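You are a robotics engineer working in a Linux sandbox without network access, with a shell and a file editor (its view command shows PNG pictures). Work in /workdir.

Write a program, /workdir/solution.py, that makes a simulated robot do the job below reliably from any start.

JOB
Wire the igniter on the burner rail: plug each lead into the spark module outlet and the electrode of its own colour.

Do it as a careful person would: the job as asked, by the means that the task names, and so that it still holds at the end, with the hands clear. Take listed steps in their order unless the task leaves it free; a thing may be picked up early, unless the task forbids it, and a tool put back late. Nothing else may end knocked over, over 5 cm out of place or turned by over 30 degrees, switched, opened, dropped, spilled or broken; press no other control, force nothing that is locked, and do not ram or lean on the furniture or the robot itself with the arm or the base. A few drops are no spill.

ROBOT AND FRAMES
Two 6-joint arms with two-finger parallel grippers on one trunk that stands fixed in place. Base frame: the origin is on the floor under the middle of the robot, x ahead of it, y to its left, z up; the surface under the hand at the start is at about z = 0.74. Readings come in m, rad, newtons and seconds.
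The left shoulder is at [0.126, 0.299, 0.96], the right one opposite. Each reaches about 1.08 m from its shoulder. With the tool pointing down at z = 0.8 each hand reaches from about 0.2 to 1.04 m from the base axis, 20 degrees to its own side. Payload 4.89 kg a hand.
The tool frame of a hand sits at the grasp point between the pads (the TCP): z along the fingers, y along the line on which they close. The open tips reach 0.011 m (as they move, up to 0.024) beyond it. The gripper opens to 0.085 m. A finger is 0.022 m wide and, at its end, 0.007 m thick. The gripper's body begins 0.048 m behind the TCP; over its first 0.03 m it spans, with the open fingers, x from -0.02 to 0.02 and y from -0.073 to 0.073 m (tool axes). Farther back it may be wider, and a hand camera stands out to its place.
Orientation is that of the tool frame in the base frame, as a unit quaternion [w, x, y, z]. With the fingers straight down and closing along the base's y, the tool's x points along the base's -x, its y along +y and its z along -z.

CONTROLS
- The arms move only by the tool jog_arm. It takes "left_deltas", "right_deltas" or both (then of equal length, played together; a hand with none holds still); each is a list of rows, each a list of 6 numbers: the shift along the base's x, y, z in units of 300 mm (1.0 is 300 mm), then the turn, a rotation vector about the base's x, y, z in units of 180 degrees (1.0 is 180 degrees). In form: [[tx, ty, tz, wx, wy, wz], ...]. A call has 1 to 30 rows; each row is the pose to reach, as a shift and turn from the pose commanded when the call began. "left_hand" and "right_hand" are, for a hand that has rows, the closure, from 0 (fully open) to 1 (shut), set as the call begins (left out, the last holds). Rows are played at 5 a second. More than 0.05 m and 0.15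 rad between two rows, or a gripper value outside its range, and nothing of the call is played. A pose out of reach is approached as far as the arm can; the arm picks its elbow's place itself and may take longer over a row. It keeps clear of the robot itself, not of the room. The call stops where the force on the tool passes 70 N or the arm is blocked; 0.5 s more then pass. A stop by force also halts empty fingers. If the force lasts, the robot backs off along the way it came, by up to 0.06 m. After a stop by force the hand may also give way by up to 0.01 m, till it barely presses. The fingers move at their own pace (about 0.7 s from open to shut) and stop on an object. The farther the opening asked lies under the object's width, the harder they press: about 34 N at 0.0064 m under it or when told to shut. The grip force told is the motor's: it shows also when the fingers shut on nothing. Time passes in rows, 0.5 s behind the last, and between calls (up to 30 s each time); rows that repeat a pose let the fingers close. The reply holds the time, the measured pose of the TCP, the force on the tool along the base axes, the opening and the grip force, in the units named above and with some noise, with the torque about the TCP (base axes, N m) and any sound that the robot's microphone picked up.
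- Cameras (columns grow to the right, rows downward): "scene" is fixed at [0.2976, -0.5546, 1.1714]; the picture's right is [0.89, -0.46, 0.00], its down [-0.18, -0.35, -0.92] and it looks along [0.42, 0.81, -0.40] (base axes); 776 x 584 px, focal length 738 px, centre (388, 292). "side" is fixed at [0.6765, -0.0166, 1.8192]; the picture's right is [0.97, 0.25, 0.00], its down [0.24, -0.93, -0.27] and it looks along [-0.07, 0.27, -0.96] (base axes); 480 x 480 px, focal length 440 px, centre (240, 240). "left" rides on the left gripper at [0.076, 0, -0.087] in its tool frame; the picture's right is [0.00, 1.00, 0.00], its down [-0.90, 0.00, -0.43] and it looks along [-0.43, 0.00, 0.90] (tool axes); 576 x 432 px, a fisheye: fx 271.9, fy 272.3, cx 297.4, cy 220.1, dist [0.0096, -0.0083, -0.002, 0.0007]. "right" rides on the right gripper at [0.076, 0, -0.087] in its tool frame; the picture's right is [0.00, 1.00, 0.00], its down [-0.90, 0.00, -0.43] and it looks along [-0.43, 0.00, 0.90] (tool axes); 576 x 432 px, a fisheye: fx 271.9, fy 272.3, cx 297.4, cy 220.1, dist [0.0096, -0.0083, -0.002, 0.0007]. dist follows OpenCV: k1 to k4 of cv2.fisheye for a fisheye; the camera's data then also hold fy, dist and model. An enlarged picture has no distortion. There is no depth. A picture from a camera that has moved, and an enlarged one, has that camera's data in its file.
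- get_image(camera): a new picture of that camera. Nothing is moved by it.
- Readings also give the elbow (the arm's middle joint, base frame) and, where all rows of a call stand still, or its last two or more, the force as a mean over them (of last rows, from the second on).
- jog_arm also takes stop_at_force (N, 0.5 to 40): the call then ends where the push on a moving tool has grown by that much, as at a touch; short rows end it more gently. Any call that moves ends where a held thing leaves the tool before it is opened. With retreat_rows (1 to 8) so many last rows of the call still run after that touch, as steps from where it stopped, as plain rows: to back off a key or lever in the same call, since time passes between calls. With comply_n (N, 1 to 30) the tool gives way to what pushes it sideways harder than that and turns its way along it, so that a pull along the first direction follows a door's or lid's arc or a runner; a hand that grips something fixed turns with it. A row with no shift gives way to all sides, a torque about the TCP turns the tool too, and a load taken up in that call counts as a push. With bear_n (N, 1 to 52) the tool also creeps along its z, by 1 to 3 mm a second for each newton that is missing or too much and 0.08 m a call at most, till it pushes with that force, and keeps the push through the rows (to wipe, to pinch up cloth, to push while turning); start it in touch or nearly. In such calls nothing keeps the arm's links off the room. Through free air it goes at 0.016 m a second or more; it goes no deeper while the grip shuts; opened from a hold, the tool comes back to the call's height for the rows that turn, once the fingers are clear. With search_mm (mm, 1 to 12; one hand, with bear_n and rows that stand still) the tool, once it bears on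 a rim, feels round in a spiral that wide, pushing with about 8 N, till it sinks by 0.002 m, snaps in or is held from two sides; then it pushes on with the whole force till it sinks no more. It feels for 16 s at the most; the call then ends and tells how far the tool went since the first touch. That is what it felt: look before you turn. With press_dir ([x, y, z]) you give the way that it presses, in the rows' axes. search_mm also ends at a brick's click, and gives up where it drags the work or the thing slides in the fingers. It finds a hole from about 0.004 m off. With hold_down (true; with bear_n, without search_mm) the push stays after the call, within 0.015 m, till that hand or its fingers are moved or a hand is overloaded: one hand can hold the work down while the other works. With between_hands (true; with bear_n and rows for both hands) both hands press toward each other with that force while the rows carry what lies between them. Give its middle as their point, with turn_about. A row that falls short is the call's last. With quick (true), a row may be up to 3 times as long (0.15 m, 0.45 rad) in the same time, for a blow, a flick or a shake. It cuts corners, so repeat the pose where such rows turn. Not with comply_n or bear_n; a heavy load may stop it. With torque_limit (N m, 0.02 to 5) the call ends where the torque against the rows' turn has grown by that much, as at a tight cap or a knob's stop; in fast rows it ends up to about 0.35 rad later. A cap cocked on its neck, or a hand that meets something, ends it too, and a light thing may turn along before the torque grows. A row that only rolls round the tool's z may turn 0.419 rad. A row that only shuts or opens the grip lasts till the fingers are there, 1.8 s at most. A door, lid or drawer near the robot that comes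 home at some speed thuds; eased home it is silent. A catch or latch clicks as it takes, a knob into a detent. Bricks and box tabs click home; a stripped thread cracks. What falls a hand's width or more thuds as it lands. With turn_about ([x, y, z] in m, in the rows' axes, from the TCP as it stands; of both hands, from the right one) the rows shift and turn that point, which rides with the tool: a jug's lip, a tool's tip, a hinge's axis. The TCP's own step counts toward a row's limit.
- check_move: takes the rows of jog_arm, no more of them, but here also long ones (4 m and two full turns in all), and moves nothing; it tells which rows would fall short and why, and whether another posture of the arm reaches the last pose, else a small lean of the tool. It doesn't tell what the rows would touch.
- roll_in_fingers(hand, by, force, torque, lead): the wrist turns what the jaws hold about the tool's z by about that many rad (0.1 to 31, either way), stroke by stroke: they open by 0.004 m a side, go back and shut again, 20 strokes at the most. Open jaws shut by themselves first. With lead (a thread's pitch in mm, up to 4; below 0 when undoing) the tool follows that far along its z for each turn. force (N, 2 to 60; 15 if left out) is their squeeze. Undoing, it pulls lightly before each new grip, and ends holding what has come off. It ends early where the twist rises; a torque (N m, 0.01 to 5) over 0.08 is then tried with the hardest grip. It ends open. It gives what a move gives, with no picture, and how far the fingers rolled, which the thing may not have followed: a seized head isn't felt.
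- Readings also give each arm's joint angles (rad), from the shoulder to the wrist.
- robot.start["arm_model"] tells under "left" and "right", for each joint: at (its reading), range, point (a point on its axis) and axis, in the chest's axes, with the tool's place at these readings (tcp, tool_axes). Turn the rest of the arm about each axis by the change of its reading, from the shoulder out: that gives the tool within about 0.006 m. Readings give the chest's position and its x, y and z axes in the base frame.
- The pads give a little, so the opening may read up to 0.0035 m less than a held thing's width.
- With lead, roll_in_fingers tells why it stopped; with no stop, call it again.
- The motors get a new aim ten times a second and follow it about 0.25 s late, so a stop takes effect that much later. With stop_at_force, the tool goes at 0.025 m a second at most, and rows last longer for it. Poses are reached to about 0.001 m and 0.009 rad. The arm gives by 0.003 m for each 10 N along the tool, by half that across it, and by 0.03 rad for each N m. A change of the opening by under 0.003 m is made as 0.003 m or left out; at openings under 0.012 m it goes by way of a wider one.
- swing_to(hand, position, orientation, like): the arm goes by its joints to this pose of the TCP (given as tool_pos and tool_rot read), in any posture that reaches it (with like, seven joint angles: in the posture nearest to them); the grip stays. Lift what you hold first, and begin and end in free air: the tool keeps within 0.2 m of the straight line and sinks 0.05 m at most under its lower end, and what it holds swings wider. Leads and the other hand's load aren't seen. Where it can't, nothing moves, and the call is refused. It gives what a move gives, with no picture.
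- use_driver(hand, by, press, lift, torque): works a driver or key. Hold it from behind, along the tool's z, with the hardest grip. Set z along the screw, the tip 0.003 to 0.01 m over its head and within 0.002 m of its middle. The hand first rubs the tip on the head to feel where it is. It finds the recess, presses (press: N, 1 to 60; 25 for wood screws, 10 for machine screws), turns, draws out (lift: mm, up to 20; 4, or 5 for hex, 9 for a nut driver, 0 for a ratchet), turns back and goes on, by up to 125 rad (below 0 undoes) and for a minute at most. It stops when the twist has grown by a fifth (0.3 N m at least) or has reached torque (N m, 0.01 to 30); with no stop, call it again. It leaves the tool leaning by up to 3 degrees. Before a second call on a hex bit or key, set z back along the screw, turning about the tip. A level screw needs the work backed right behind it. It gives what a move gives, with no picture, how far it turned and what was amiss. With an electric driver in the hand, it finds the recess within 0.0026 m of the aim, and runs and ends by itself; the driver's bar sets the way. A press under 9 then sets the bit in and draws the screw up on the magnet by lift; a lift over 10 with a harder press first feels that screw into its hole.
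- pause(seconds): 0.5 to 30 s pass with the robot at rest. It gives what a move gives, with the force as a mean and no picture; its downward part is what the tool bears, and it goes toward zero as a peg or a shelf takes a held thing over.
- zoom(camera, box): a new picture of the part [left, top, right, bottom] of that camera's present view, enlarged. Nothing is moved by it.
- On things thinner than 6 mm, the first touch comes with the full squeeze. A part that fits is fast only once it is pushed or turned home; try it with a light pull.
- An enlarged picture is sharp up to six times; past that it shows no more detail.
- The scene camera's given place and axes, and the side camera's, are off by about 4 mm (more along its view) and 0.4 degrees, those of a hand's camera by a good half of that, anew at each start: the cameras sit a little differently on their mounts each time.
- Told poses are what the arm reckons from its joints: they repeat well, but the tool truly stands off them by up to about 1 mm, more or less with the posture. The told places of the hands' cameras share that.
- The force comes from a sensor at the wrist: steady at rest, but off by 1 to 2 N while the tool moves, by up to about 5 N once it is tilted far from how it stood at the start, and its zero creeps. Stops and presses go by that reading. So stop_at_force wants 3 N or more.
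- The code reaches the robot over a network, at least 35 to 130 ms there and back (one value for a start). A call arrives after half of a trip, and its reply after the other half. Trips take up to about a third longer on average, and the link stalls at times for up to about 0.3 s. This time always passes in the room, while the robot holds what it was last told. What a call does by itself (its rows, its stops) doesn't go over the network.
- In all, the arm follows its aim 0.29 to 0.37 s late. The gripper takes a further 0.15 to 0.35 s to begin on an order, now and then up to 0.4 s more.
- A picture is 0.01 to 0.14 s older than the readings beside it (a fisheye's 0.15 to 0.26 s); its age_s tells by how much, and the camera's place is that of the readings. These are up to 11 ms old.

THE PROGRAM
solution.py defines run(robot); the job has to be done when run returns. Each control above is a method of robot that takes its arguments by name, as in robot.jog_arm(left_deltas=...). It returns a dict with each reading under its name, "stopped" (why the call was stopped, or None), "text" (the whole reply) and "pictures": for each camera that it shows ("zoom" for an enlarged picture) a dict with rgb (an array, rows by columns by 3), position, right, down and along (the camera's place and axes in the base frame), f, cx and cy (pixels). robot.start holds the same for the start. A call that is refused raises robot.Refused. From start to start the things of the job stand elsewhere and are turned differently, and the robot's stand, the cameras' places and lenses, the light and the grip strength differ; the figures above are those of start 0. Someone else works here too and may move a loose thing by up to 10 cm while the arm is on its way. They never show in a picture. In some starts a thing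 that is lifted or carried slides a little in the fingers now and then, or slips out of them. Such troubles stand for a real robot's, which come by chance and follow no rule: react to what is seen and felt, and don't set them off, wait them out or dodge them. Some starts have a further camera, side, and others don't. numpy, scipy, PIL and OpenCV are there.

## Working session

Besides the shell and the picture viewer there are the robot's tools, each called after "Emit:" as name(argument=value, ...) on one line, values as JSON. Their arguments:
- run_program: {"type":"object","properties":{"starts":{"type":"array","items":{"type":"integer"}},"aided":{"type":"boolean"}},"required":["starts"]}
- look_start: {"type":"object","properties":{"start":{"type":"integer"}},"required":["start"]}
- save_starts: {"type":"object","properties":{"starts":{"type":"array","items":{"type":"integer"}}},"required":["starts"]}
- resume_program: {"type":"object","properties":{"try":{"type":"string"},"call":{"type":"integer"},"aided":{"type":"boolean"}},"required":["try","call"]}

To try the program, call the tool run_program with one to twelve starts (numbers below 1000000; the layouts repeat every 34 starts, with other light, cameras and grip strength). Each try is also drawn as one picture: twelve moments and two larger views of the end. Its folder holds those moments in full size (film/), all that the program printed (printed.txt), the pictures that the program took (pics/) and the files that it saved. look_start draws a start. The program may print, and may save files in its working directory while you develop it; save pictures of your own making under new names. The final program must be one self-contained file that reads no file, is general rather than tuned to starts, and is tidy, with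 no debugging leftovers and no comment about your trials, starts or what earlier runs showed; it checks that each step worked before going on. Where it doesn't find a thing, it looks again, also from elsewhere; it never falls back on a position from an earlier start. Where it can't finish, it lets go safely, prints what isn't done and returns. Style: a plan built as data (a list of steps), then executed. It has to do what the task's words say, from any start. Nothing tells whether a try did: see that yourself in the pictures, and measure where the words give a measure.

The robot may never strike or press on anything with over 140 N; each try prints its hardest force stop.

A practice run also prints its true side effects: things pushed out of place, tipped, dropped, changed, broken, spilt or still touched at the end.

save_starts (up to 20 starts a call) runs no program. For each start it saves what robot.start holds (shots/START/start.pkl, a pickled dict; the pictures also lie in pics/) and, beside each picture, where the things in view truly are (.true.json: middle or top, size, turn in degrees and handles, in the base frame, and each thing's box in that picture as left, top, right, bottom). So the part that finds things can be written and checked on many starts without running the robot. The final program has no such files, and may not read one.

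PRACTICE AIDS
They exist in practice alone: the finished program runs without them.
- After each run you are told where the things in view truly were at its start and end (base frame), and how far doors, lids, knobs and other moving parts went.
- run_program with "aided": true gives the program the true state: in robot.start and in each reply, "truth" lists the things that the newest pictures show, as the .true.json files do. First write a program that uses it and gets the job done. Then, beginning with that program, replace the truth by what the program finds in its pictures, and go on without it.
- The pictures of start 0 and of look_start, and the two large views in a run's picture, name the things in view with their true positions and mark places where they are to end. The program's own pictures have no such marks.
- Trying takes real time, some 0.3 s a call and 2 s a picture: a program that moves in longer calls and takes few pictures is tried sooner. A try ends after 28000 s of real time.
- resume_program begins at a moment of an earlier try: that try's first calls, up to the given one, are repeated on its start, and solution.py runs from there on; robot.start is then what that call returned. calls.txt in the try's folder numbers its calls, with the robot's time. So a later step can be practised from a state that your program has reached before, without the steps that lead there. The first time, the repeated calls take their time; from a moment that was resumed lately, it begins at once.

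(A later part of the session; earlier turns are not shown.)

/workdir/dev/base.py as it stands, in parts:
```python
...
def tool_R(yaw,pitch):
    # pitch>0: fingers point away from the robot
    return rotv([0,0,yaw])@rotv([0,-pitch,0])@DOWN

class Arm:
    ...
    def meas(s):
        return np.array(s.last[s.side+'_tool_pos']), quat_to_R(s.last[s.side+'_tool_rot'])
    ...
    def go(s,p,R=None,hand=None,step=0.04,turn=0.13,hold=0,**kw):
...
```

```bash
cd /workdir; ls runs/004_start0 runs/004_start0/pics; cat runs/004_start0/calls.txt; head -30 runs/004_start0/printed.txt
cat > dev/mont.py <<'E'
import sys,cv2,numpy as np
out=sys.argv[1]; n=int(sys.argv[2]); h=int(sys.argv[3]); ims=[]
for f in sys.argv[4:]:
    im=cv2.imread(f); s=h/im.shape[0]; im=cv2.resize(im,None,fx=s,fy=s,interpolation=cv2.INTER_AREA if s<1 else cv2.INTER_CUBIC)
    cv2.putText(im,f.split('/')[-1],(4,14),0,0.45,(0,255,255),1); ims.append(im)
rows=[np.hstack(ims[i:i+n]) for i in range(0,len(ims),n)]
W=max(r.shape[1] for r in rows)
cv2.imwrite(out,np.vstack([np.pad(r,((0,0),(0,W-r.shape[1]),(0,0))) for r in rows]))
E
python3 dev/mont.py m1.png 3 560 $(ls runs/004_start0/pics/*.png | grep -v /000_)
```

```text
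runs/004_start0:
calls.txt
film
film.png
pics
printed.txt
solution.py

runs/004_start0/pics:
000_left.json
000_left.png
000_right.json
000_right.png
000_scene.json
000_scene.png
000_side.json
000_side.png
004_left.json
004_left.png
005_zoom.json
005_zoom.png
007_left.json
007_left.png
008_zoom.json
008_zoom.png
012_left.json
012_left.png
013_zoom.json
013_zoom.png
014_zoom.json
014_zoom.png
015_zoom.json
015_zoom.png
017_left.json
017_left.png
018_scene.json
018_scene.png
019_side.json
019_side.png
1 2.3 s jog_arm
2 5.5 s jog_arm
3 5.6 s get_image
4 5.6 s zoom
5 8.6 s jog_arm
6 8.7 s get_image
7 8.8 s zoom
8 10.9 s jog_arm
9 12.5 s jog_arm
10 12.6 s get_image
11 12.7 s zoom
12 12.7 s zoom
13 12.8 s zoom
14 14.9 s jog_arm
15 15.0 s get_image
16 15.0 s get_image
17 15.2 s get_image
clock: 2.3
left_tool_pos: [0.4923, 0.5021, 1.0114]
left_tool_rot: [-0.001, 0.0, 1.0, 0.0]
left_ft_force: [0.1, -0.4, 0.2]
left_torque: [0.05, 0.02, -0.02]
left_finger_gap: 0.0851
left_grasp_force: 0.0
left_joint angles: [-0.497, -0.12, 0.0, 2.025, 1.902, 1.571, -0.497]
left_elbow: [0.018, 0.3891, 1.3821]
right_tool_pos: [0.4492, -0.35, 1.0499]
right_tool_rot: [0.002, 0.0, 1.0, 0.002]
right_ft_force: [0.6, 0.4, 0.8]
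right_torque: [-0.06, 0.11, -0.01]
right_finger_gap: 0.0851
right_grasp_force: 0.0
right_joint angles: [-0.171, -0.269, 0.0, 2.04, 1.773, 1.566, -0.171]
right_elbow: [-0.0501, -0.3941, 1.3698]
right joints allow a turn about the tool's z of: [3.142, -2.793]
chest position: [0.0001, 0.0001, 0.9601]
chest axes: [[1.0, -0.0001, 0.0], [0.0001, 1.0, 0.0], [0.0, 0.0, 1.0]] []
clock: 5.5
left_tool_pos: [0.6994, 0.289, 0.9004]
left_tool_rot: [0.0, 0.0, 1.0, 0.0]
left_ft_force: [-0.1, -0.3, 0.4]
left_torque: [0.05, -0.02, -0.02]
left_finger_gap: 0.0851
left_grasp_force: 0.0
left_joint angles: [-0.003, 0.485, 0.0, 1.602, 2.087, 1.571, -0.003]
left_elbow: [0.258, 0.414, 1.336]
right_tool_pos: [0.4499, -0.35, 1.0501]
```

View /workdir/m1.png

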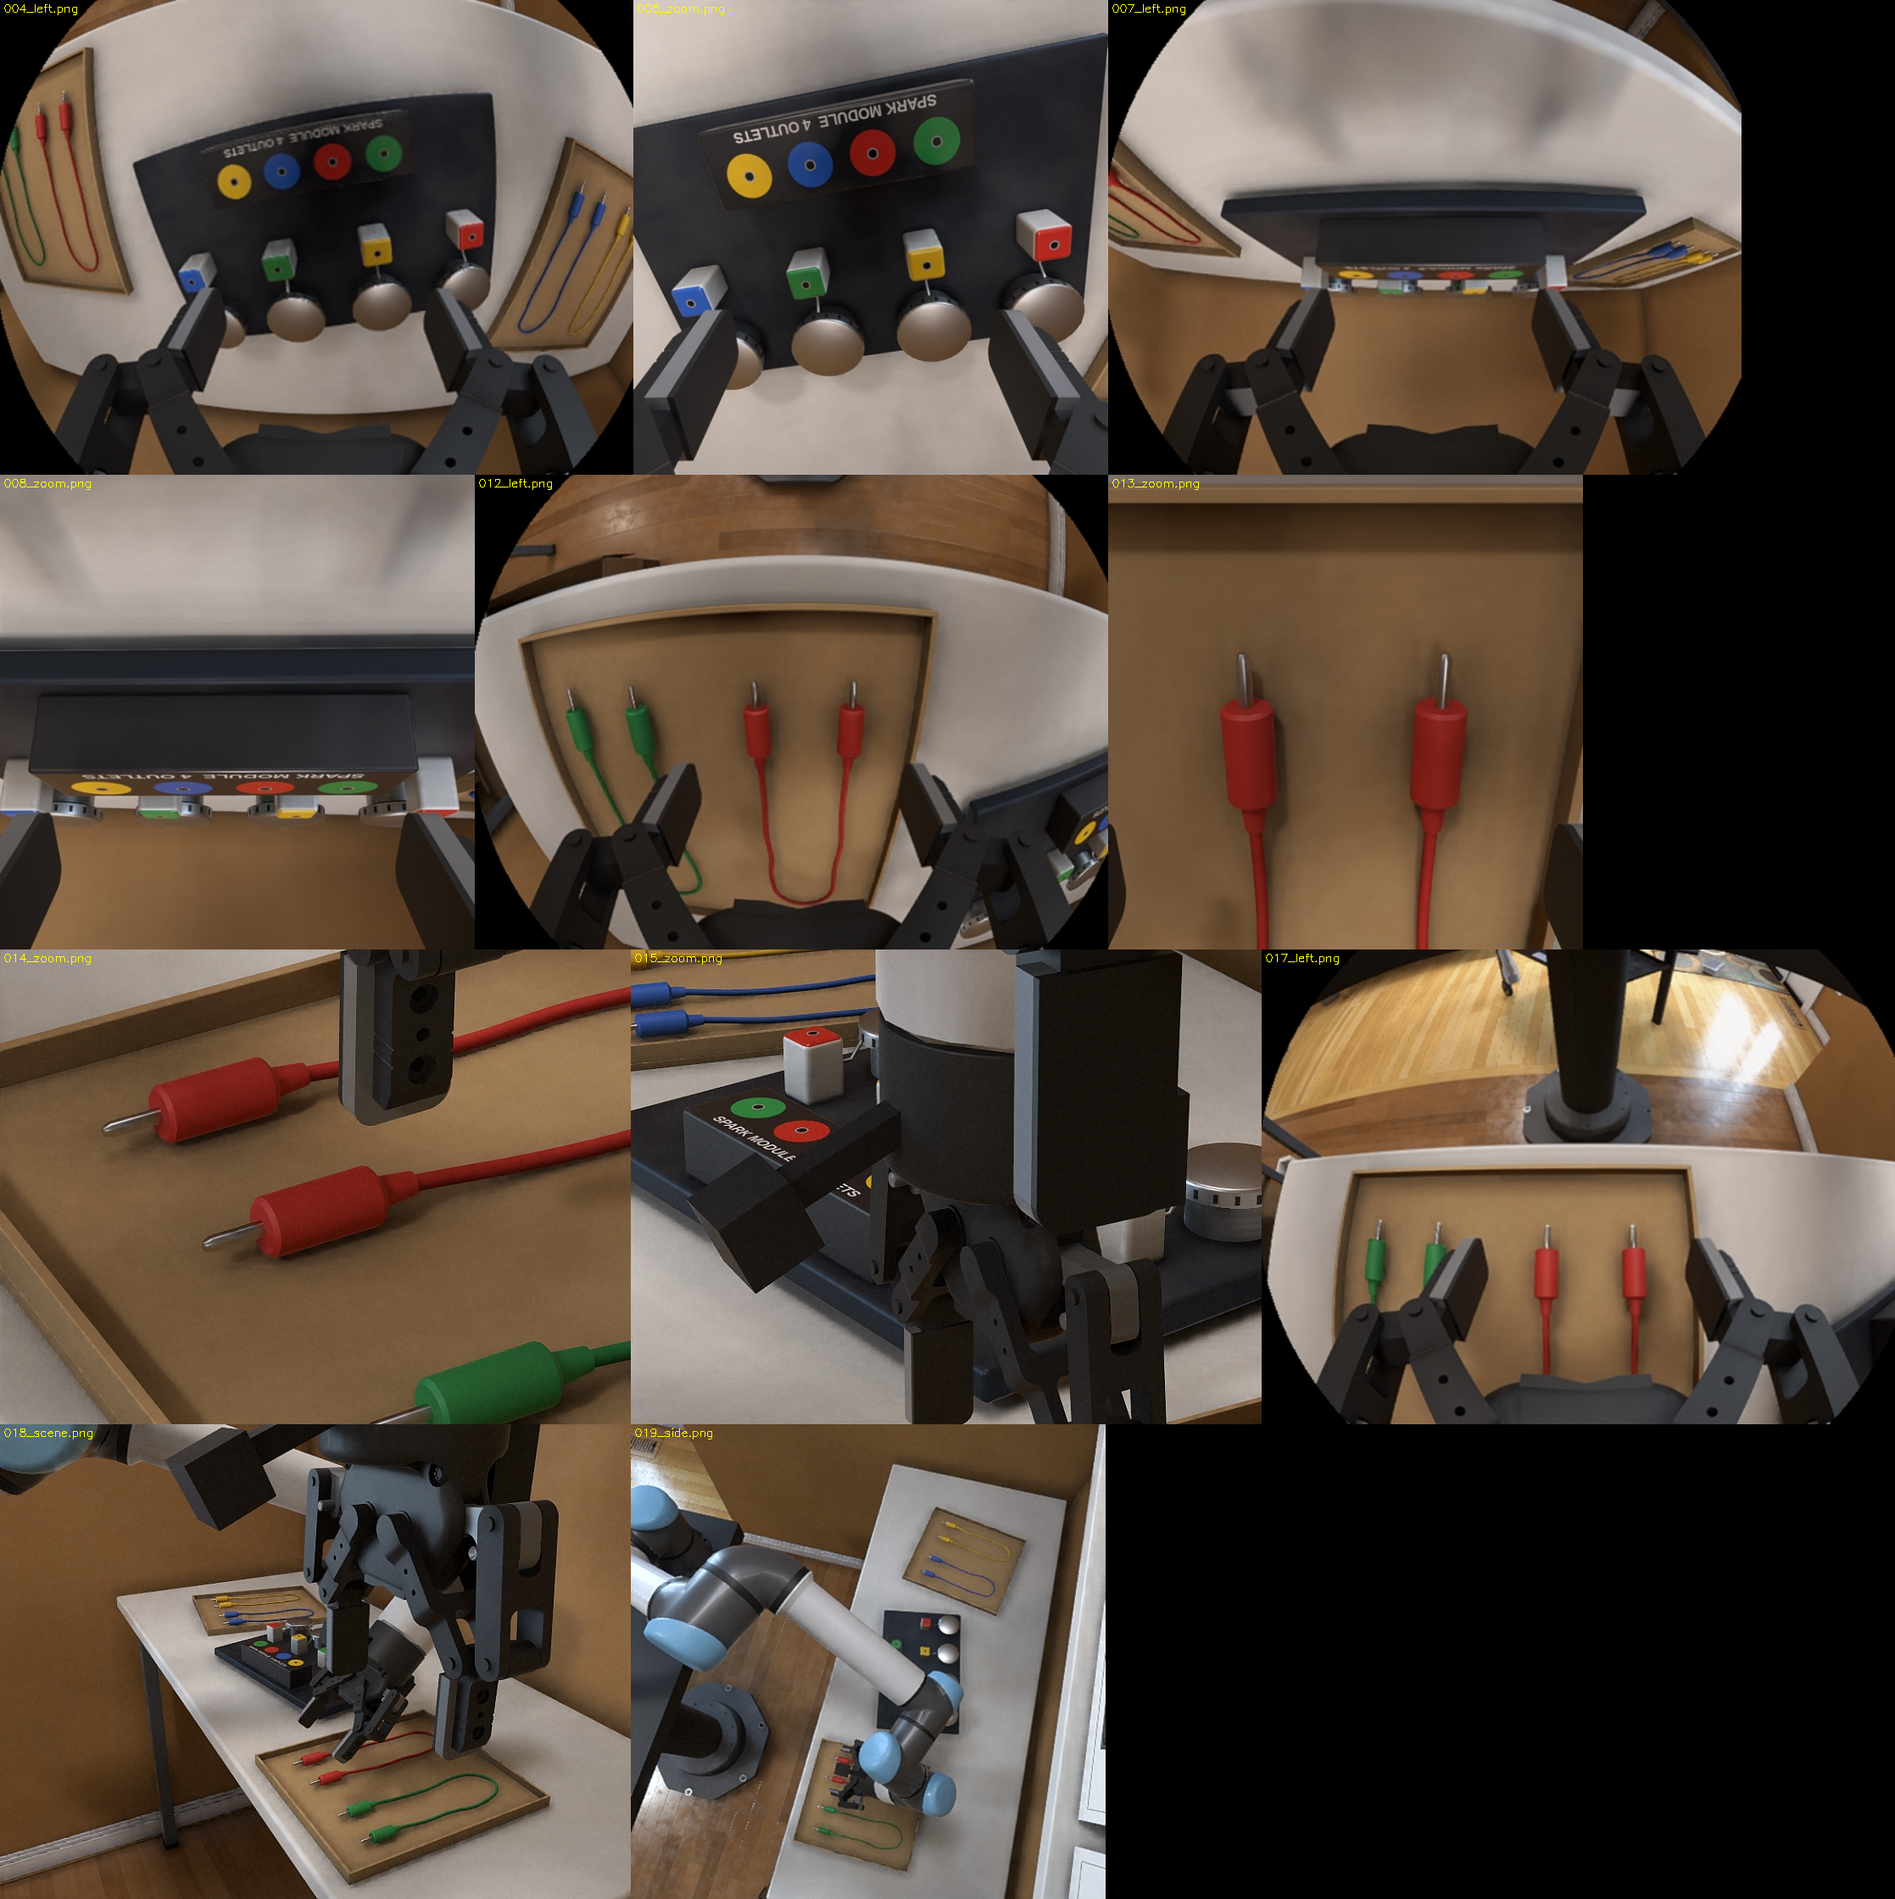

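```bash
cd /workdir; cat > dev/cam.py <<'E'
import json, numpy as np, cv2
def load(path):
    d=json.load(open(path+'.json')); d={k:(np.array(v) if isinstance(v,list) else v) for k,v in d.items()}
    d['rgb']=cv2.imread(path+'.png')[:,:,::-1].copy(); return d
def axes(p):
    A=np.array([p['right'],p['down'],p['along']],float)
    u,_,vt=np.linalg.svd(A); return u@vt
def project(p,X):
    c=(np.asarray(X,float)-p['position'])@axes(p).T
    if p.get('model')=='fisheye':
        r=np.hypot(c[...,0],c[...,1]); th=np.arctan2(r,c[...,2]); k=p['dist']; t2=th*th
        s=th*(1+t2*(k[0]+t2*(k[1]+t2*(k[2]+t2*k[3]))))/np.maximum(r,1e-9)
    else: s=1/np.maximum(c[...,2],1e-6)
    return np.stack([p['cx']+p['f']*c[...,0]*s,p['cy']+p.get('fy',p['f'])*c[...,1]*s],-1)
def ray(p,uv):
    uv=np.asarray(uv,float); x=(uv[...,0]-p['cx'])/p['f']; y=(uv[...,1]-p['cy'])/p.get('fy',p['f'])
    if p.get('model')=='fisheye':
        td=np.maximum(np.hypot(x,y),1e-9); th=td.copy(); k=p['dist']
        for _ in range(6):
            t2=th*th; th=td/(1+t2*(k[0]+t2*(k[1]+t2*(k[2]+t2*k[3]))))
        c=np.stack([x/td*np.sin(th),y/td*np.sin(th),np.cos(th)],-1)
    else:
        c=np.stack([x,y,np.ones_like(x)],-1); c/=np.linalg.norm(c,axis=-1,keepdims=True)
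    return c@axes(p)
def onplane(p,uv,z):
    d=ray(p,uv); return p['position']+d*((z-p['position'][2])/d[...,2])[...,None]
def tri(obs):
    A=np.zeros((3,3)); b=np.zeros(3)
    for p,uv in obs:
        d=ray(p,uv); M=np.eye(3)-np.outer(d,d); A+=M; b+=M@p['position']
    return np.linalg.solve(A,b)
def ortho(p,c,yaw,z,w,h,res):
    # picture's right = +v (across), down = +u
    u,v=np.meshgrid((np.arange(int(h/res))+.5)*res-h/2,(np.arange(int(w/res))+.5)*res-w/2,indexing='ij')
    X=np.stack([c[0]+u*np.cos(yaw)-v*np.sin(yaw),c[1]+u*np.sin(yaw)+v*np.cos(yaw),np.full_like(u,z)],-1)
    m=project(p,X).astype(np.float32)
    return cv2.remap(p['rgb'],m[...,0],m[...,1],cv2.INTER_LINEAR)
E
cat > dev/m1.py <<'E'
import sys; sys.path.insert(0,'dev')
from cam import *
P='runs/004_start0/pics/'
a=load(P+'004_left'); z=load(P+'005_zoom'); 
k=2235/1928
def px(x,y,x0,y0,h): return [(x*k-x0)*h/560,(y*k-y0)*h/560]
pts={'Oy':(762,179),'Ob':(824,167),'Or':(888,156),'Og':(953,144),'Eb':(702,309),'Eg':(819,290),'Ey':(943,270),'Er':(1072,249)}
yaw=np.radians(10); Rz=np.array([[np.cos(yaw),np.sin(yaw)],[-np.sin(yaw),np.cos(yaw)]])
for n,(x,y) in pts.items():
    uv=px(x,y,747,0,576)
    for zz in (0.78,0.786,0.792):
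        X=onplane(z,uv,zz); print(n,zz,np.round(Rz@(X[:2]-[0.726,0.288]),4),end=' | ')
    print()
b=load(P+'008_zoom')
for n,(x,y) in {'Oy':(104,802),'Ob':(186,802),'Or':(269,802),'Og':(354,802),'Eg':(163,828),'Ey':(302,828)}.items():
    X=tri([(z,px(*pts[n],747,0,576)),(b,px(x,y,0,560,576))]); print(n,np.round(X,4),np.round(Rz@(X[:2]-[0.726,0.288]),4))
c=load(P+'013_zoom')
o=ortho(c,[0.594,-0.022],0,0.7505,0.03,0.08,0.0001)
for i in range(0,800,50): cv2.line(o,(0,i),(15,i),(255,255,0),1); cv2.putText(o,str((i-400)//10),(18,i+4),0,0.4,(255,255,0))
o2=ortho(a,[0.726,0.288],yaw,0.756,0.4,0.32,0.0004)
cv2.imwrite('m1.png',np.hstack([o,o2])[:,:,::-1])
# table & walls
s=load(P+'019_side')
for n,(x,y) in {'front-left':(909,1491),'back-left':(1085,1527),'back':(1020,1925),'front':(781,1925)}.items():
    print(n,np.round(onplane(s,px(x,y,744,1680,480),0.74),3))
E
python3 dev/m1.py
```

```text
Oy 0.78 [-0.0627 -0.0584] | Oy 0.786 [-0.0638 -0.0562] | Oy 0.792 [-0.0649 -0.054 ] | 
Ob 0.78 [-0.0632 -0.0215] | Ob 0.786 [-0.0643 -0.0204] | Ob 0.792 [-0.0654 -0.0193] | 
Or 0.78 [-0.063   0.0153] | Or 0.786 [-0.0641  0.0153] | Or 0.792 [-0.0651  0.0154] | 
Og 0.78 [-0.0632  0.0517] | Og 0.786 [-0.0642  0.0507] | Og 0.792 [-0.0653  0.0498] | 
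Eb 0.78 [ 0.0159 -0.1264] | Eb 0.786 [ 0.0126 -0.1222] | Eb 0.792 [ 0.0092 -0.1181] | 
Eg 0.78 [ 0.0151 -0.0442] | Eg 0.786 [ 0.0117 -0.0424] | Eg 0.792 [ 0.0084 -0.0406] | 
Ey 0.78 [0.0143 0.0384] | Ey 0.786 [0.011  0.0378] | Ey 0.792 [0.0077 0.0372] | 
Er 0.78 [0.0135 0.1197] | Er 0.786 [0.0102 0.1167] | Er 0.792 [0.0069 0.1138] | 
Oy [0.6711 0.2243 0.7934] [-0.0651 -0.0532]
Ob [0.6646 0.2579 0.7935] [-0.0656 -0.019 ]
Or [0.6589 0.2917 0.7935] [-0.0654  0.0153]
Og [0.6527 0.3256 0.7936] [-0.0657  0.0497]
Eg [0.7411 0.25   0.7922] [ 0.0083 -0.04  ]
Ey [0.727  0.3261 0.7923] [0.0076 0.0374]
front-left [0.517 0.884 0.74 ]
back-left [1.028 0.893 0.74 ]
back [ 1.025 -0.161  0.74 ]
front [ 0.517 -0.294  0.74 ]
```

View /workdir/m1.png

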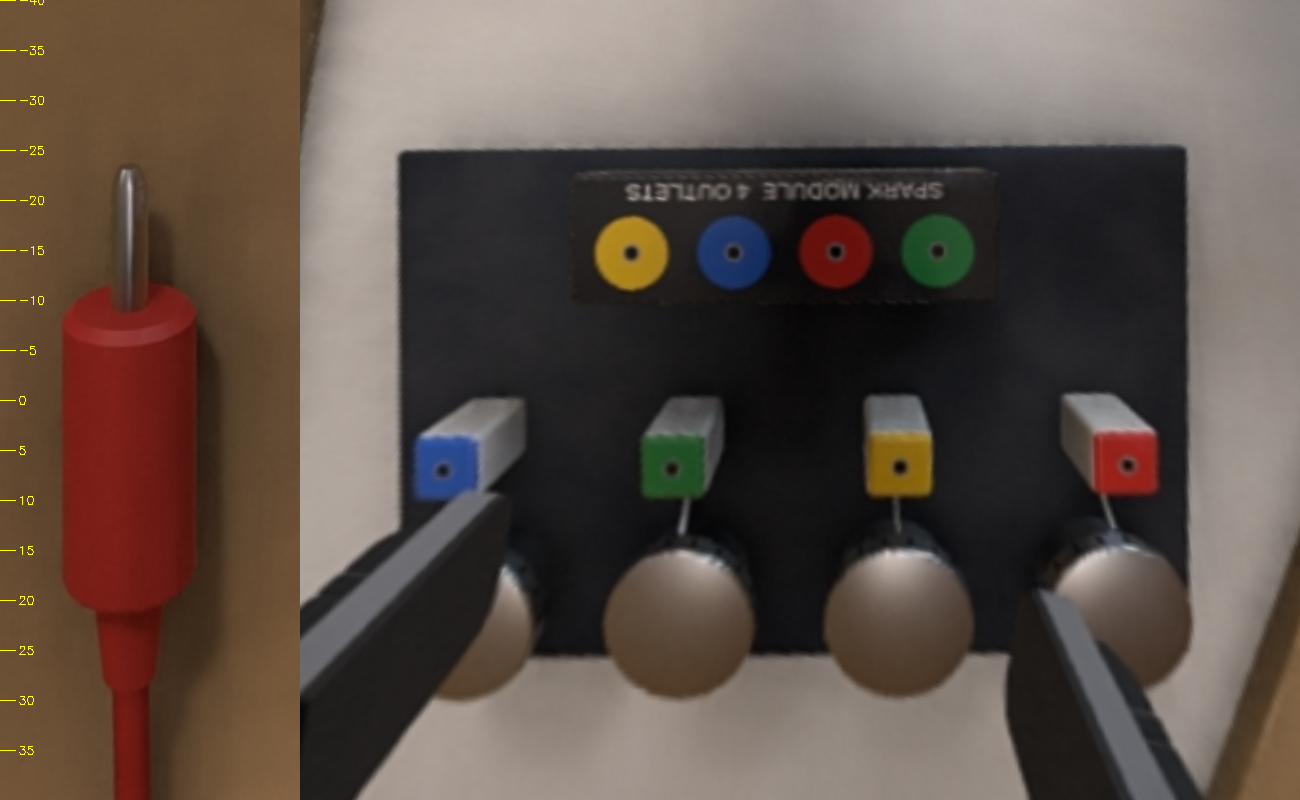

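```bash
cd /workdir; cat > dev/kin.py <<'E'
import numpy as np, pickle, json, glob
from scipy.spatial.transform import Rotation as Rot
def rod(a,t):
    K=np.array([[0,-a[2],a[1]],[a[2],0,-a[0]],[-a[1],a[0],0]]); return np.eye(3)+np.sin(t)*K+(1-np.cos(t))*K@K
class Kin:
    def __init__(s,start,side):
        m=start['arm_model'][side]; s.idx=[i for i,r in enumerate(m['range']) if r[1]>r[0]]
        s.at=np.array(m['at'])[s.idx]; s.rng=np.array(m['range'])[s.idx]
        c=np.array(start['chest position']); s.pt=np.array(m['point'])[s.idx]+c
        s.ax=np.array(m['axis'])[s.idx]; s.ax/=np.linalg.norm(s.ax,axis=1,keepdims=True)
        s.tcp=np.array(m['tcp'])+c; s.R0=np.array(m['tool_axes']).T
    def fk(s,q):
        R=np.eye(3); t=np.zeros(3); P=[];A=[]
        for i in range(6):
            P.append(R@s.pt[i]+t); A.append(R@s.ax[i])
            Q=rod(s.ax[i],q[i]-s.at[i]); t=t+R@(s.pt[i]-Q@s.pt[i]); R=R@Q
        return R@s.tcp+t,R@s.R0,np.array(P),np.array(A)
    def ik(s,p,R,q,n=40):
        q=q.copy()
        for _ in range(n):
            p0,R0,P,A=s.fk(q); e=np.r_[p-p0,0.3*Rot.from_matrix(R@R0.T).as_rotvec()]
            if np.linalg.norm(e)<2e-4: return q,True
            J=np.vstack([np.cross(A,p0-P).T,0.3*A.T]); dq=np.linalg.solve(J.T@J+1e-4*np.eye(6),J.T@e)
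            q=np.clip(q+dq*min(1,0.4/np.abs(dq).max()),s.rng[:,0],s.rng[:,1])
        return q,False
def things(s):
    T={}
    for f in glob.glob(f'shots/{s}/pics/*.true.json'):
        for t in json.load(open(f))['things']: T[(t['name'],tuple(t['centre']))]=t
    return list(T.values())
E
cat > dev/r1.py <<'E'
import sys; sys.path.insert(0,'dev')
from kin import *; from base import tool_R
for s in range(34):
    st=pickle.load(open(f'shots/{s}/start.pkl','rb')); K={a:Kin(st,a) for a in('left','right')}
    out=[]
    for col in ('yellow','blue','red','green'):
        best={}
        for a,k in K.items():
            b=-1
            for t in things(s):
                if t['name']!=col+' plug': continue
                yaw=np.radians(t['yaw']+90); q=k.at
                for al in range(0,65,5):
                    R=tool_R(yaw,-np.radians(al)); p=np.array(t['centre'])-0.02*R[:,2]+[0,0,0.02]
                    q,ok=k.ik(p,R,q)
                    if not ok or q[2]<0.25: break
                    b=max(b,al)
            best[a]=b
        out.append(f"{col} L{best['left']:3d} R{best['right']:3d}")
    print(s,' | '.join(out))
E
python3 dev/r1.py
```

```text
0 yellow L 50 R -1 | blue L 60 R -1 | red L 60 R 60 | green L 45 R 60
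1 yellow L 60 R -1 | blue L 60 R -1 | red L 50 R 35 | green L 40 R 60
2 yellow L 40 R -1 | blue L 40 R -1 | red L 55 R 30 | green L 40 R 40
3 yellow L 45 R -1 | blue L 60 R -1 | red L 35 R 15 | green L 30 R 40
4 yellow L 50 R -1 | blue L 60 R -1 | red L 50 R 45 | green L 50 R 60
5 yellow L 60 R -1 | blue L 60 R -1 | red L 60 R 35 | green L 50 R 50
6 yellow L 45 R -1 | blue L 50 R -1 | red L 35 R 30 | green L 25 R 45
7 yellow L 55 R -1 | blue L 60 R -1 | red L 50 R 30 | green L 40 R 45
8 yellow L 45 R -1 | blue L 50 R -1 | red L 60 R 35 | green L 45 R 45
9 yellow L 40 R -1 | blue L 45 R -1 | red L 45 R 25 | green L 30 R 30
10 yellow L 60 R -1 | blue L 60 R -1 | red L 60 R 35 | green L 50 R 55
11 yellow L 50 R -1 | blue L 55 R -1 | red L 60 R 25 | green L 45 R 35
12 yellow L 60 R -1 | blue L 60 R -1 | red L 55 R 40 | green L 50 R 60
13 yellow L 50 R -1 | blue L 60 R -1 | red L 50 R 35 | green L 40 R 45
14 yellow L 45 R -1 | blue L 55 R -1 | red L 60 R 30 | green L 45 R 35
15 yellow L 40 R -1 | blue L 60 R -1 | red L 45 R 20 | green L 30 R 25
16 yellow L 60 R -1 | blue L 60 R -1 | red L 55 R 45 | green L 35 R 55
17 yellow L 60 R -1 | blue L 60 R -1 | red L 60 R 50 | green L 40 R 55
18 yellow L 60 R -1 | blue L 60 R -1 | red L 55 R 40 | green L 45 R 55
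19 yellow L 60 R -1 | blue L 60 R -1 | red L 60 R 40 | green L 50 R 55
20 yellow L 60 R -1 | blue L 60 R -1 | red L 55 R 40 | green L 45 R 55
21 yellow L 60 R -1 | blue L 60 R -1 | red L 60 R 40 | green L 55 R 55
22 yellow L 60 R -1 | blue L 60 R -1 | red L 45 R 20 | green L 30 R 30
23 yellow L 60 R -1 | blue L 60 R -1 | red L 55 R 35 | green L 35 R 40
24 yellow L 45 R -1 | blue L 50 R -1 | red L 40 R 45 | green L 30 R 60
25 yellow L 45 R -1 | blue L 55 R -1 | red L 60 R 40 | green L 50 R 60
26 yellow L 60 R -1 | blue L 60 R -1 | red L 60 R 30 | green L 45 R 45
27 yellow L 60 R -1 | blue L 60 R -1 | red L 50 R 15 | green L 30 R 20
28 yellow L 60 R -1 | blue L 60 R -1 | red L 50 R 25 | green L 25 R 30
29 yellow L 40 R -1 | blue L 45 R -1 | red L 55 R 60 | green L 40 R 60
30 yellow L 60 R -1 | blue L 60 R -1 | red L 45 R 40 | green L 35 R 60
31 yellow L 60 R -1 | blue L 60 R -1 | red L 45 R 50 | green L 35 R 60
32 yellow L 60 R -1 | blue L 60 R -1 | red L 45 R 20 | green L 40 R 40
33 yellow L 55 R -1 | blue L 55 R -1 | red L 60 R 40 | green L 60 R 50
```

```bash
cd /workdir; cat > dev/p2.py <<'E'
def st(r,tag=''):
    print(tag,'t',r['clock'],'p',r['left_tool_pos'],'F',r['left_ft_force'],'gap',r['left_finger_gap'],r['left_grasp_force'],'stop',r['stopped'], [l for l in r['text'].split('\n') if not l.startswith(('left_','right_','chest','clock','left joints'))])
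def run(robot):
    L=Arm(robot,'left'); Rr=Arm(robot,'right')
    r=Rr.go([0.40,-0.25,1.15])
    al=np.radians(45); yaw=np.radians(-10)
    c=np.array([0.689,0.558,0.7505]); u=np.array([np.cos(yaw),np.sin(yaw),0])
    front=c-0.010*u
    R=tool_R(yaw,-al)
    corner=front+u*(0.022*np.cos(al)+0.004); corner[2]=0.745
    p=corner+0.011*R[:,0]-0.0237*R[:,2]
    st(L.go(p+[0,0,0.12],R,hand=1-0.032/0.085))
    st(L.go(p+[0,0,0.03],R))
    robot.zoom(camera='left',box=[220,150,380,310])
    st(L.go(p,R,step=0.01,stop_at_force=5))
    robot.zoom(camera='left',box=[220,150,380,310])
    st(L.go(p,R,hand=1,hold=4))
    robot.zoom(camera='left',box=[220,150,380,310])
    tip=R.T@(front-0.015*u-p); print('tip',tip)
    st(L.go(p+[0,0,0.08],R))
    robot.zoom(camera='left',box=[220,150,380,310])
    R2=tool_R(np.radians(10),np.pi/2-al)
    S=np.array([0.6646,0.2579,0.7925])
    st(L.go(np.array([0.66,0.50,0.90]),R2))
    robot.get_image(camera='scene')
    q=S-R2@tip
    st(L.go(q+[0,0,0.05],R2))
    st(L.go(q+[0,0,0.004],R2,hold=2))
    robot.zoom(camera='left',box=[220,150,380,310])
    robot.zoom(camera='scene',box=[230,170,430,370])
    robot.get_image(camera='side')
    r=L.go(L.p,R2,hold=10,bear_n=20,search_mm=4,press_dir=[0,0,-1]); st(r)
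    L.p,_=L.meas()
    robot.zoom(camera='left',box=[220,150,380,310])
    robot.zoom(camera='scene',box=[230,170,430,370])
    st(L.go(L.p,R2,hand=1-0.024/0.085,hold=3))
    st(L.go(L.p-0.06*R2[:,2],R2))
    st(L.go([0.62,0.40,1.0],tool_R(0,0)))
    robot.get_image(camera='left')
    robot.zoom(camera='scene',box=[230,170,430,370])
    robot.zoom(camera='side',box=[200,80,420,330])
E
cat dev/base.py dev/p2.py > solution.py
```

```text
(no output)
```

Emit:
run_program(starts=[0])

```text
start 0: the program ran to its end; ended at 31 s after 26 calls; force stops 0; side effects: none; picture: runs/005_start0/film.png
truly, at the start (base frame, m): yellow igniter lead middle [0.817, 0.678, 0.746]; yellow plug middle [0.716, 0.719, 0.75], turned -100.0 degrees; yellow plug middle [0.708, 0.672, 0.75], turned -100.0 degrees; blue igniter lead middle [0.798, 0.564, 0.746]; blue plug middle [0.697, 0.605, 0.75], turned -100.0 degrees; blue plug middle [0.689, 0.558, 0.75], turned -100.0 degrees; red igniter lead middle [0.701, 0.002, 0.746]; red plug middle [0.594, 0.026, 0.75], turned -90.0 degrees; red plug middle [0.594, -0.022, 0.75], turned -90.0 degrees; green igniter lead middle [0.701, -0.114, 0.746]; green plug middle [0.594, -0.09, 0.75], turned -90.0 degrees; green plug middle [0.594, -0.138, 0.75], turned -90.0 degrees; second lead tray middle [0.668, -0.056, 0.747], turned -90.0 degrees; burner rail middle [0.726, 0.288, 0.766], turned -80.0 degrees; first lead tray middle [0.775, 0.626, 0.747], turned -100.0 degrees
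truly, at the end (base frame, m): yellow igniter lead middle [0.817, 0.678, 0.746]; yellow plug middle [0.716, 0.719, 0.75], turned -100.0 degrees; yellow plug middle [0.708, 0.672, 0.75], turned -100.0 degrees; blue igniter lead middle [0.712, 0.372, 0.798]; blue plug middle [0.688, 0.539, 0.753], turned 178.0 degrees; blue plug middle [0.664, 0.26, 0.803], turned -78.0 degrees; red igniter lead middle [0.701, 0.002, 0.746]; red plug middle [0.594, 0.026, 0.75], turned -90.0 degrees; red plug middle [0.594, -0.022, 0.75], turned -90.0 degrees; green igniter lead middle [0.701, -0.114, 0.746]; green plug middle [0.594, -0.09, 0.75], turned -90.0 degrees; green plug middle [0.594, -0.138, 0.75], turned -90.0 degrees; burner rail middle [0.726, 0.288, 0.766], turned -80.0 degrees; first lead tray middle [0.775, 0.626, 0.747], turned -100.0 degrees
 t 5.3 p [0.7062, 0.5553, 0.8907] F [-1.9, -0.2, -0.7] gap 0.032 0.0 stop None []
 t 7.5 p [0.7072, 0.5547, 0.8004] F [-1.5, -0.2, -0.3] gap 0.032 0.0 stop None []
 t 9.5 p [0.7074, 0.555, 0.77] F [-1.6, -0.3, -0.1] gap 0.032 0.2 stop None []
 t 11.8 p [0.7074, 0.555, 0.77] F [-1.5, -0.2, 0.3] gap 0.0129 34.1 stop None []
tip [1.73241161e-02 3.01978187e-17 4.42459415e-02]
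 t 13.0 p [0.7068, 0.5548, 0.85] F [-1.4, -0.3, -1.1] gap 0.0129 33.7 stop None []
 t 16.6 p [0.66, 0.5001, 0.9004] F [2.3, -1.5, 0.2] gap 0.0129 33.6 stop None []
 t 18.7 p [0.6454, 0.2546, 0.8863] F [2.1, -1.8, 1.0] gap 0.0129 33.6 stop None []
 t 20.2 p [0.6455, 0.2545, 0.8405] F [2.2, -1.7, 0.9] gap 0.0129 34.3 stop None []
STOP stopped in row 11 (left hand): it sank and bears again, or is held from two sides; the commanded pose is now the measured one
 t 25.6 p [0.6442, 0.2558, 0.8203] F [2.8, -1.7, 1.9] gap 0.0129 33.5 stop stopped in row 11 (left hand): it sank and bears again, or is held from two sides; the commanded pose is now the measured one ['the left tool went since the first touch: [-0.0015, 0.0006, -0.0143]', 'heard: snap', 'stopped in row 11 (left hand): it sank and bears again, or is held from two sides; the commanded pose is now the measured one']
 t 27.2 p [0.644, 0.2563, 0.82] F [2.1, -1.6, 0.9] gap 0.0244 0.0 stop None []
 t 28.3 p [0.6022, 0.2483, 0.862] F [2.1, -2.1, 0.5] gap 0.0244 0.0 stop None []
 t 30.5 p [0.6197, 0.4003, 0.9999] F [0.3, -0.2, -0.5] gap 0.0244 0.1 stop None []
```

```bash
cd /workdir; python3 dev/mont.py m1.png 4 400 $(ls runs/005_start0/pics/*.png | grep -v /000_ | tail -n +2)
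```

```text
(no output)
```

View /workdir/m1.png

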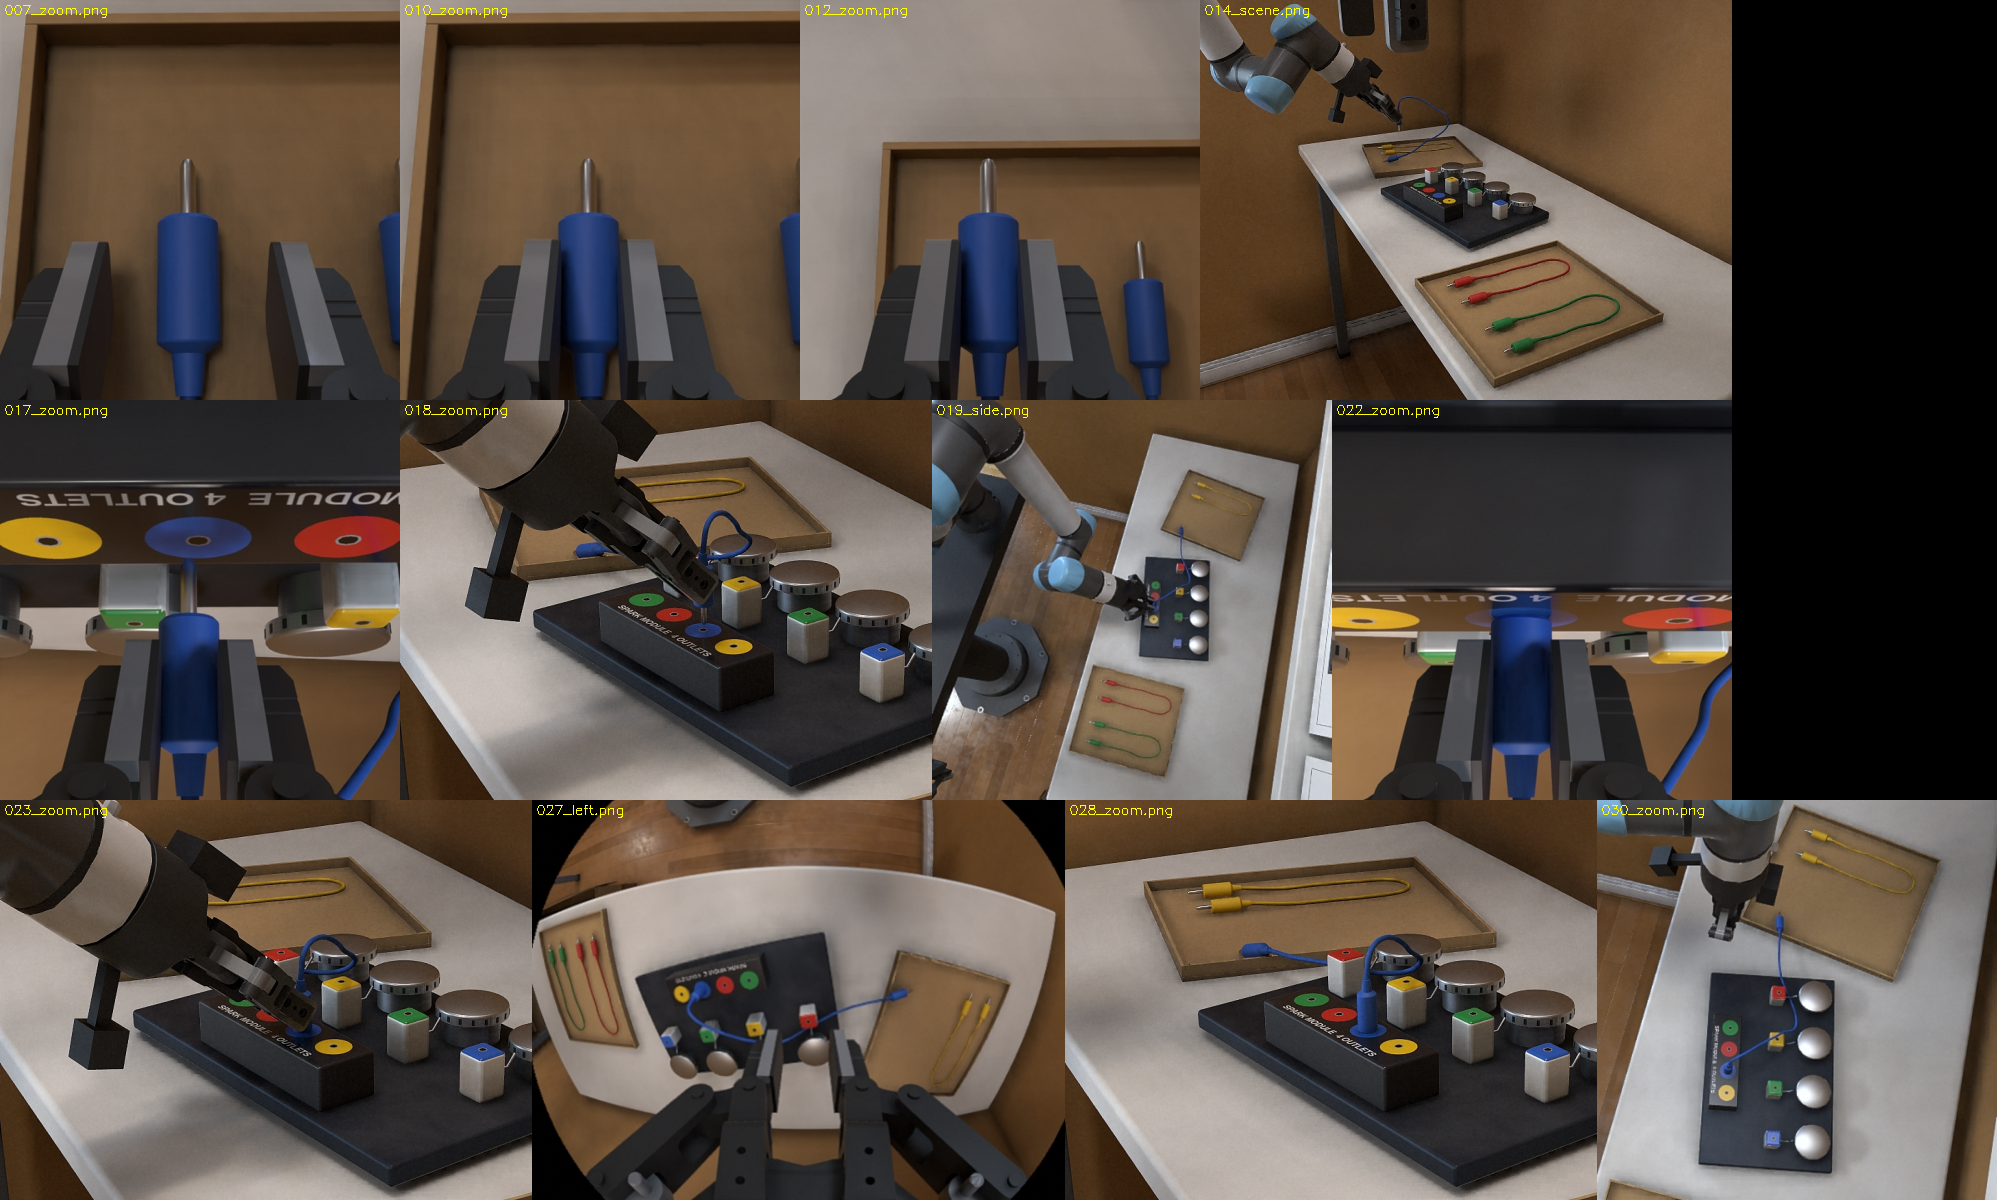

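```bash
cd /workdir; cat > dev/c1.py <<'E'
import sys; sys.path.insert(0,'dev')
from cam import *; from kin import things
import pickle
ims=[]
for s in range(34):
    st=pickle.load(open(f'shots/{s}/start.pkl','rb')); p=st['pictures']['left']
    def col(X):
        uv=project(p,X); x,y=int(round(uv[0]-.5)),int(round(uv[1]-.5))
        return p['rgb'][y,x].astype(int) if 0<=x<576 and 0<=y<432 else None
    T=things(s); o={}
    for t in T:
        if 'plug' in t['name']:
            yaw=np.radians(t['yaw']+90); u=np.array([np.cos(yaw),np.sin(yaw),0])
            o[t['name'][0]]=col(np.array(t['centre'])+0.003*u)
            if t['name'][0]=='b': o['tray']=col(np.array(t['centre'])-0.04*u+[0,0,-.006])
    o['table']=col([0.54,0.5,0.74])
    if s%3==0: print(s,p['f'],p['cx'],p['cy'],p['dist'],' '.join(f'{k}{v}' for k,v in o.items()))
    ims.append(cv2.resize(p['rgb'][140:400,20:540],(260,130),interpolation=cv2.INTER_AREA))
ims+= [ims[0]*0]
cv2.imwrite('m1.png',np.vstack([np.hstack(ims[i:i+5]) for i in range(0,35,5)])[:,:,::-1])
E
python3 dev/c1.py
```

```text
0 271.9 297.4 220.1 [ 0.0096 -0.0083 -0.002   0.0007] y[35 30 26] b[ 41  62 116] tray[126  96  65] r[95 33 20] g[40 54 26] table[161 150 142]
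3 271.9 297.4 220.1 [ 0.0096 -0.0083 -0.002   0.0007] y[252 205  74] b[ 77 109 175] tray[202 154  97] r[161  47  31] g[57 84 31] table[249 234 209]
6 271.9 297.4 220.1 [ 0.0096 -0.0083 -0.002   0.0007] y[255 186  48] b[ 71 100 166] tray[182 129  81] r[224  67  52] g[ 61 111  51] table[208 172 141]
9 271.9 297.4 220.1 [ 0.0096 -0.0083 -0.002   0.0007] y[144 110  60] b[104  94  99] tray[154 125  85] r[176  67  50] g[ 75 126  70] table[205 196 177]
12 271.9 297.4 220.1 [ 0.0096 -0.0083 -0.002   0.0007] y[117 104  94] b[ 79 113 185] tray[198 151 100] r[144  74  50] g[100  98  57] table[241 227 211]
15 271.9 297.4 220.1 [ 0.0096 -0.0083 -0.002   0.0007] y[237 214 125] b[59 49 40] tray[200 172 127] r[170  92  58] g[ 88 109  51] table[239 238 242]
18 271.9 297.4 220.1 [ 0.0096 -0.0083 -0.002   0.0007] y[224 176  44] b[ 67 104 178] tray[175 140  90] r[152  45  35] g[ 58 115  59] table[235 232 219]
21 271.9 297.4 220.1 [ 0.0096 -0.0083 -0.002   0.0007] y[63 65 64] b[ 82 119 199] tray[224 172 113] r[209  65  46] g[ 58 114  53] table[255 255 252]
24 271.9 297.4 220.1 [ 0.0096 -0.0083 -0.002   0.0007] y[47 36 24] b[ 80 116 191] tray[215 167 108] r[208  66  50] g[ 76 128  63] table[251 237 213]
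27 271.9 297.4 220.1 [ 0.0096 -0.0083 -0.002   0.0007] y[53 38 26] b[ 96 136 226] tray[254 195 137] r[248 119  93] g[147 198 118] table[254 255 254]
30 271.9 297.4 220.1 [ 0.0096 -0.0083 -0.002   0.0007] y[173 130  56] b[33 24 18] tray[218 182 136] r[192  67  57] g[ 59 118  63] table[232 228 232]
33 271.9 297.4 220.1 [ 0.0096 -0.0083 -0.002   0.0007] y[212 182  75] b[ 67  98 161] tray[182 139  90] r[178  65  49] g[60 99 51] table[197 180 157]
```

View /workdir/m1.png

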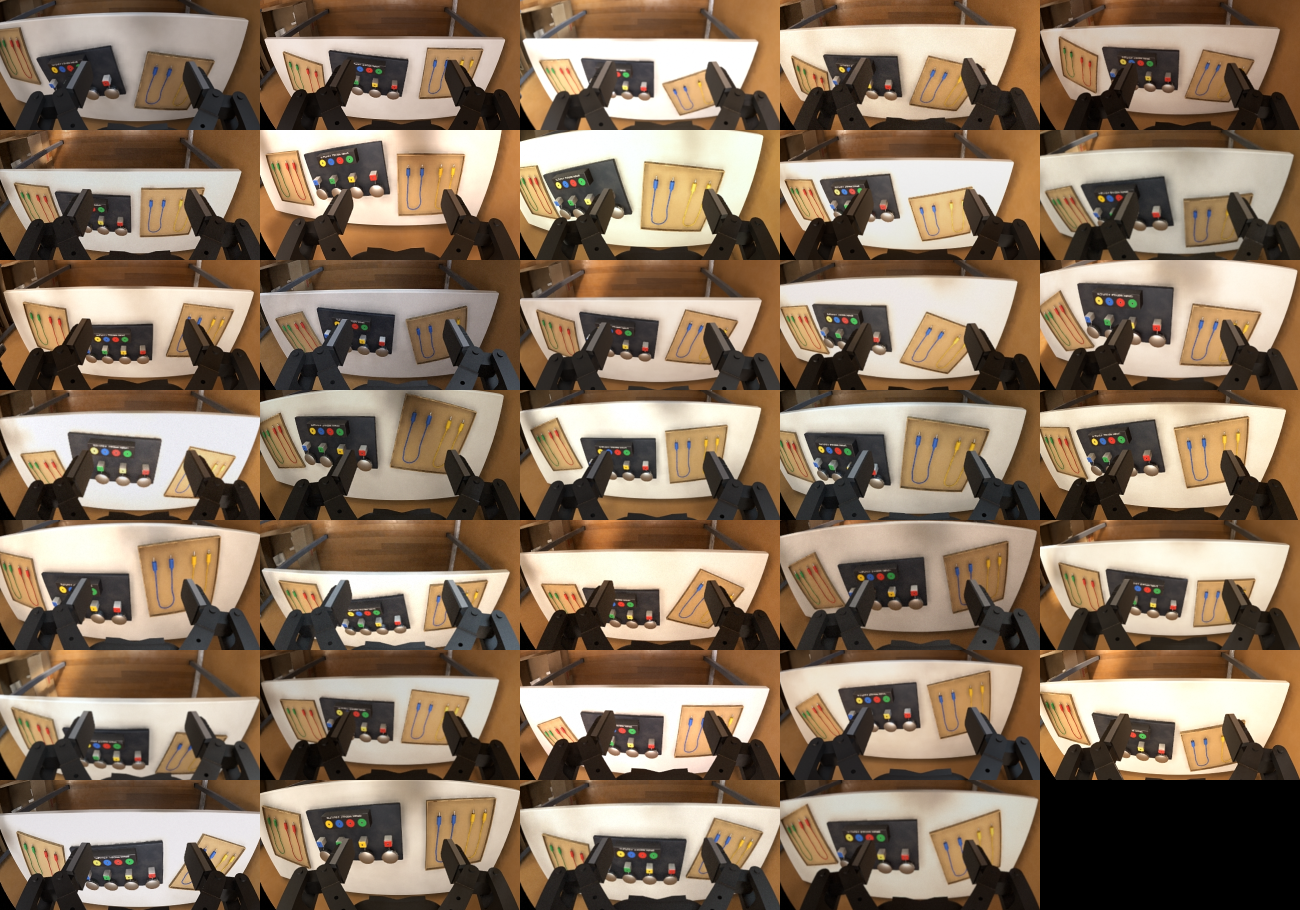

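```bash
cd /workdir; cat > dev/p3.py <<'E'
def run(robot):
    r=robot.get_image(camera='left')
    for t in r['truth']['things'] if isinstance(r['truth'],dict) else r['truth']:
        if 'blue' in t['name']: print(t)
    print(r.keys())
    L=Arm(robot,'left')
    R=tool_R(np.radians(-90),-0.7)
    r=robot.check_move(left_deltas=[[0,0.5,-0.5]+list(Rot.from_matrix(R@L.R.T).as_rotvec()/np.pi)]); print(r['text']); print(r.keys())
    r=robot.check_move(left_deltas=[[0.1,0,0,0,0,0],[1.8,0.5,-0.5]+list(Rot.from_matrix(R@L.R.T).as_rotvec()/np.pi)]); print(r['text'])
E
cat dev/base.py dev/p3.py > solution.py
```

```text
(no output)
```

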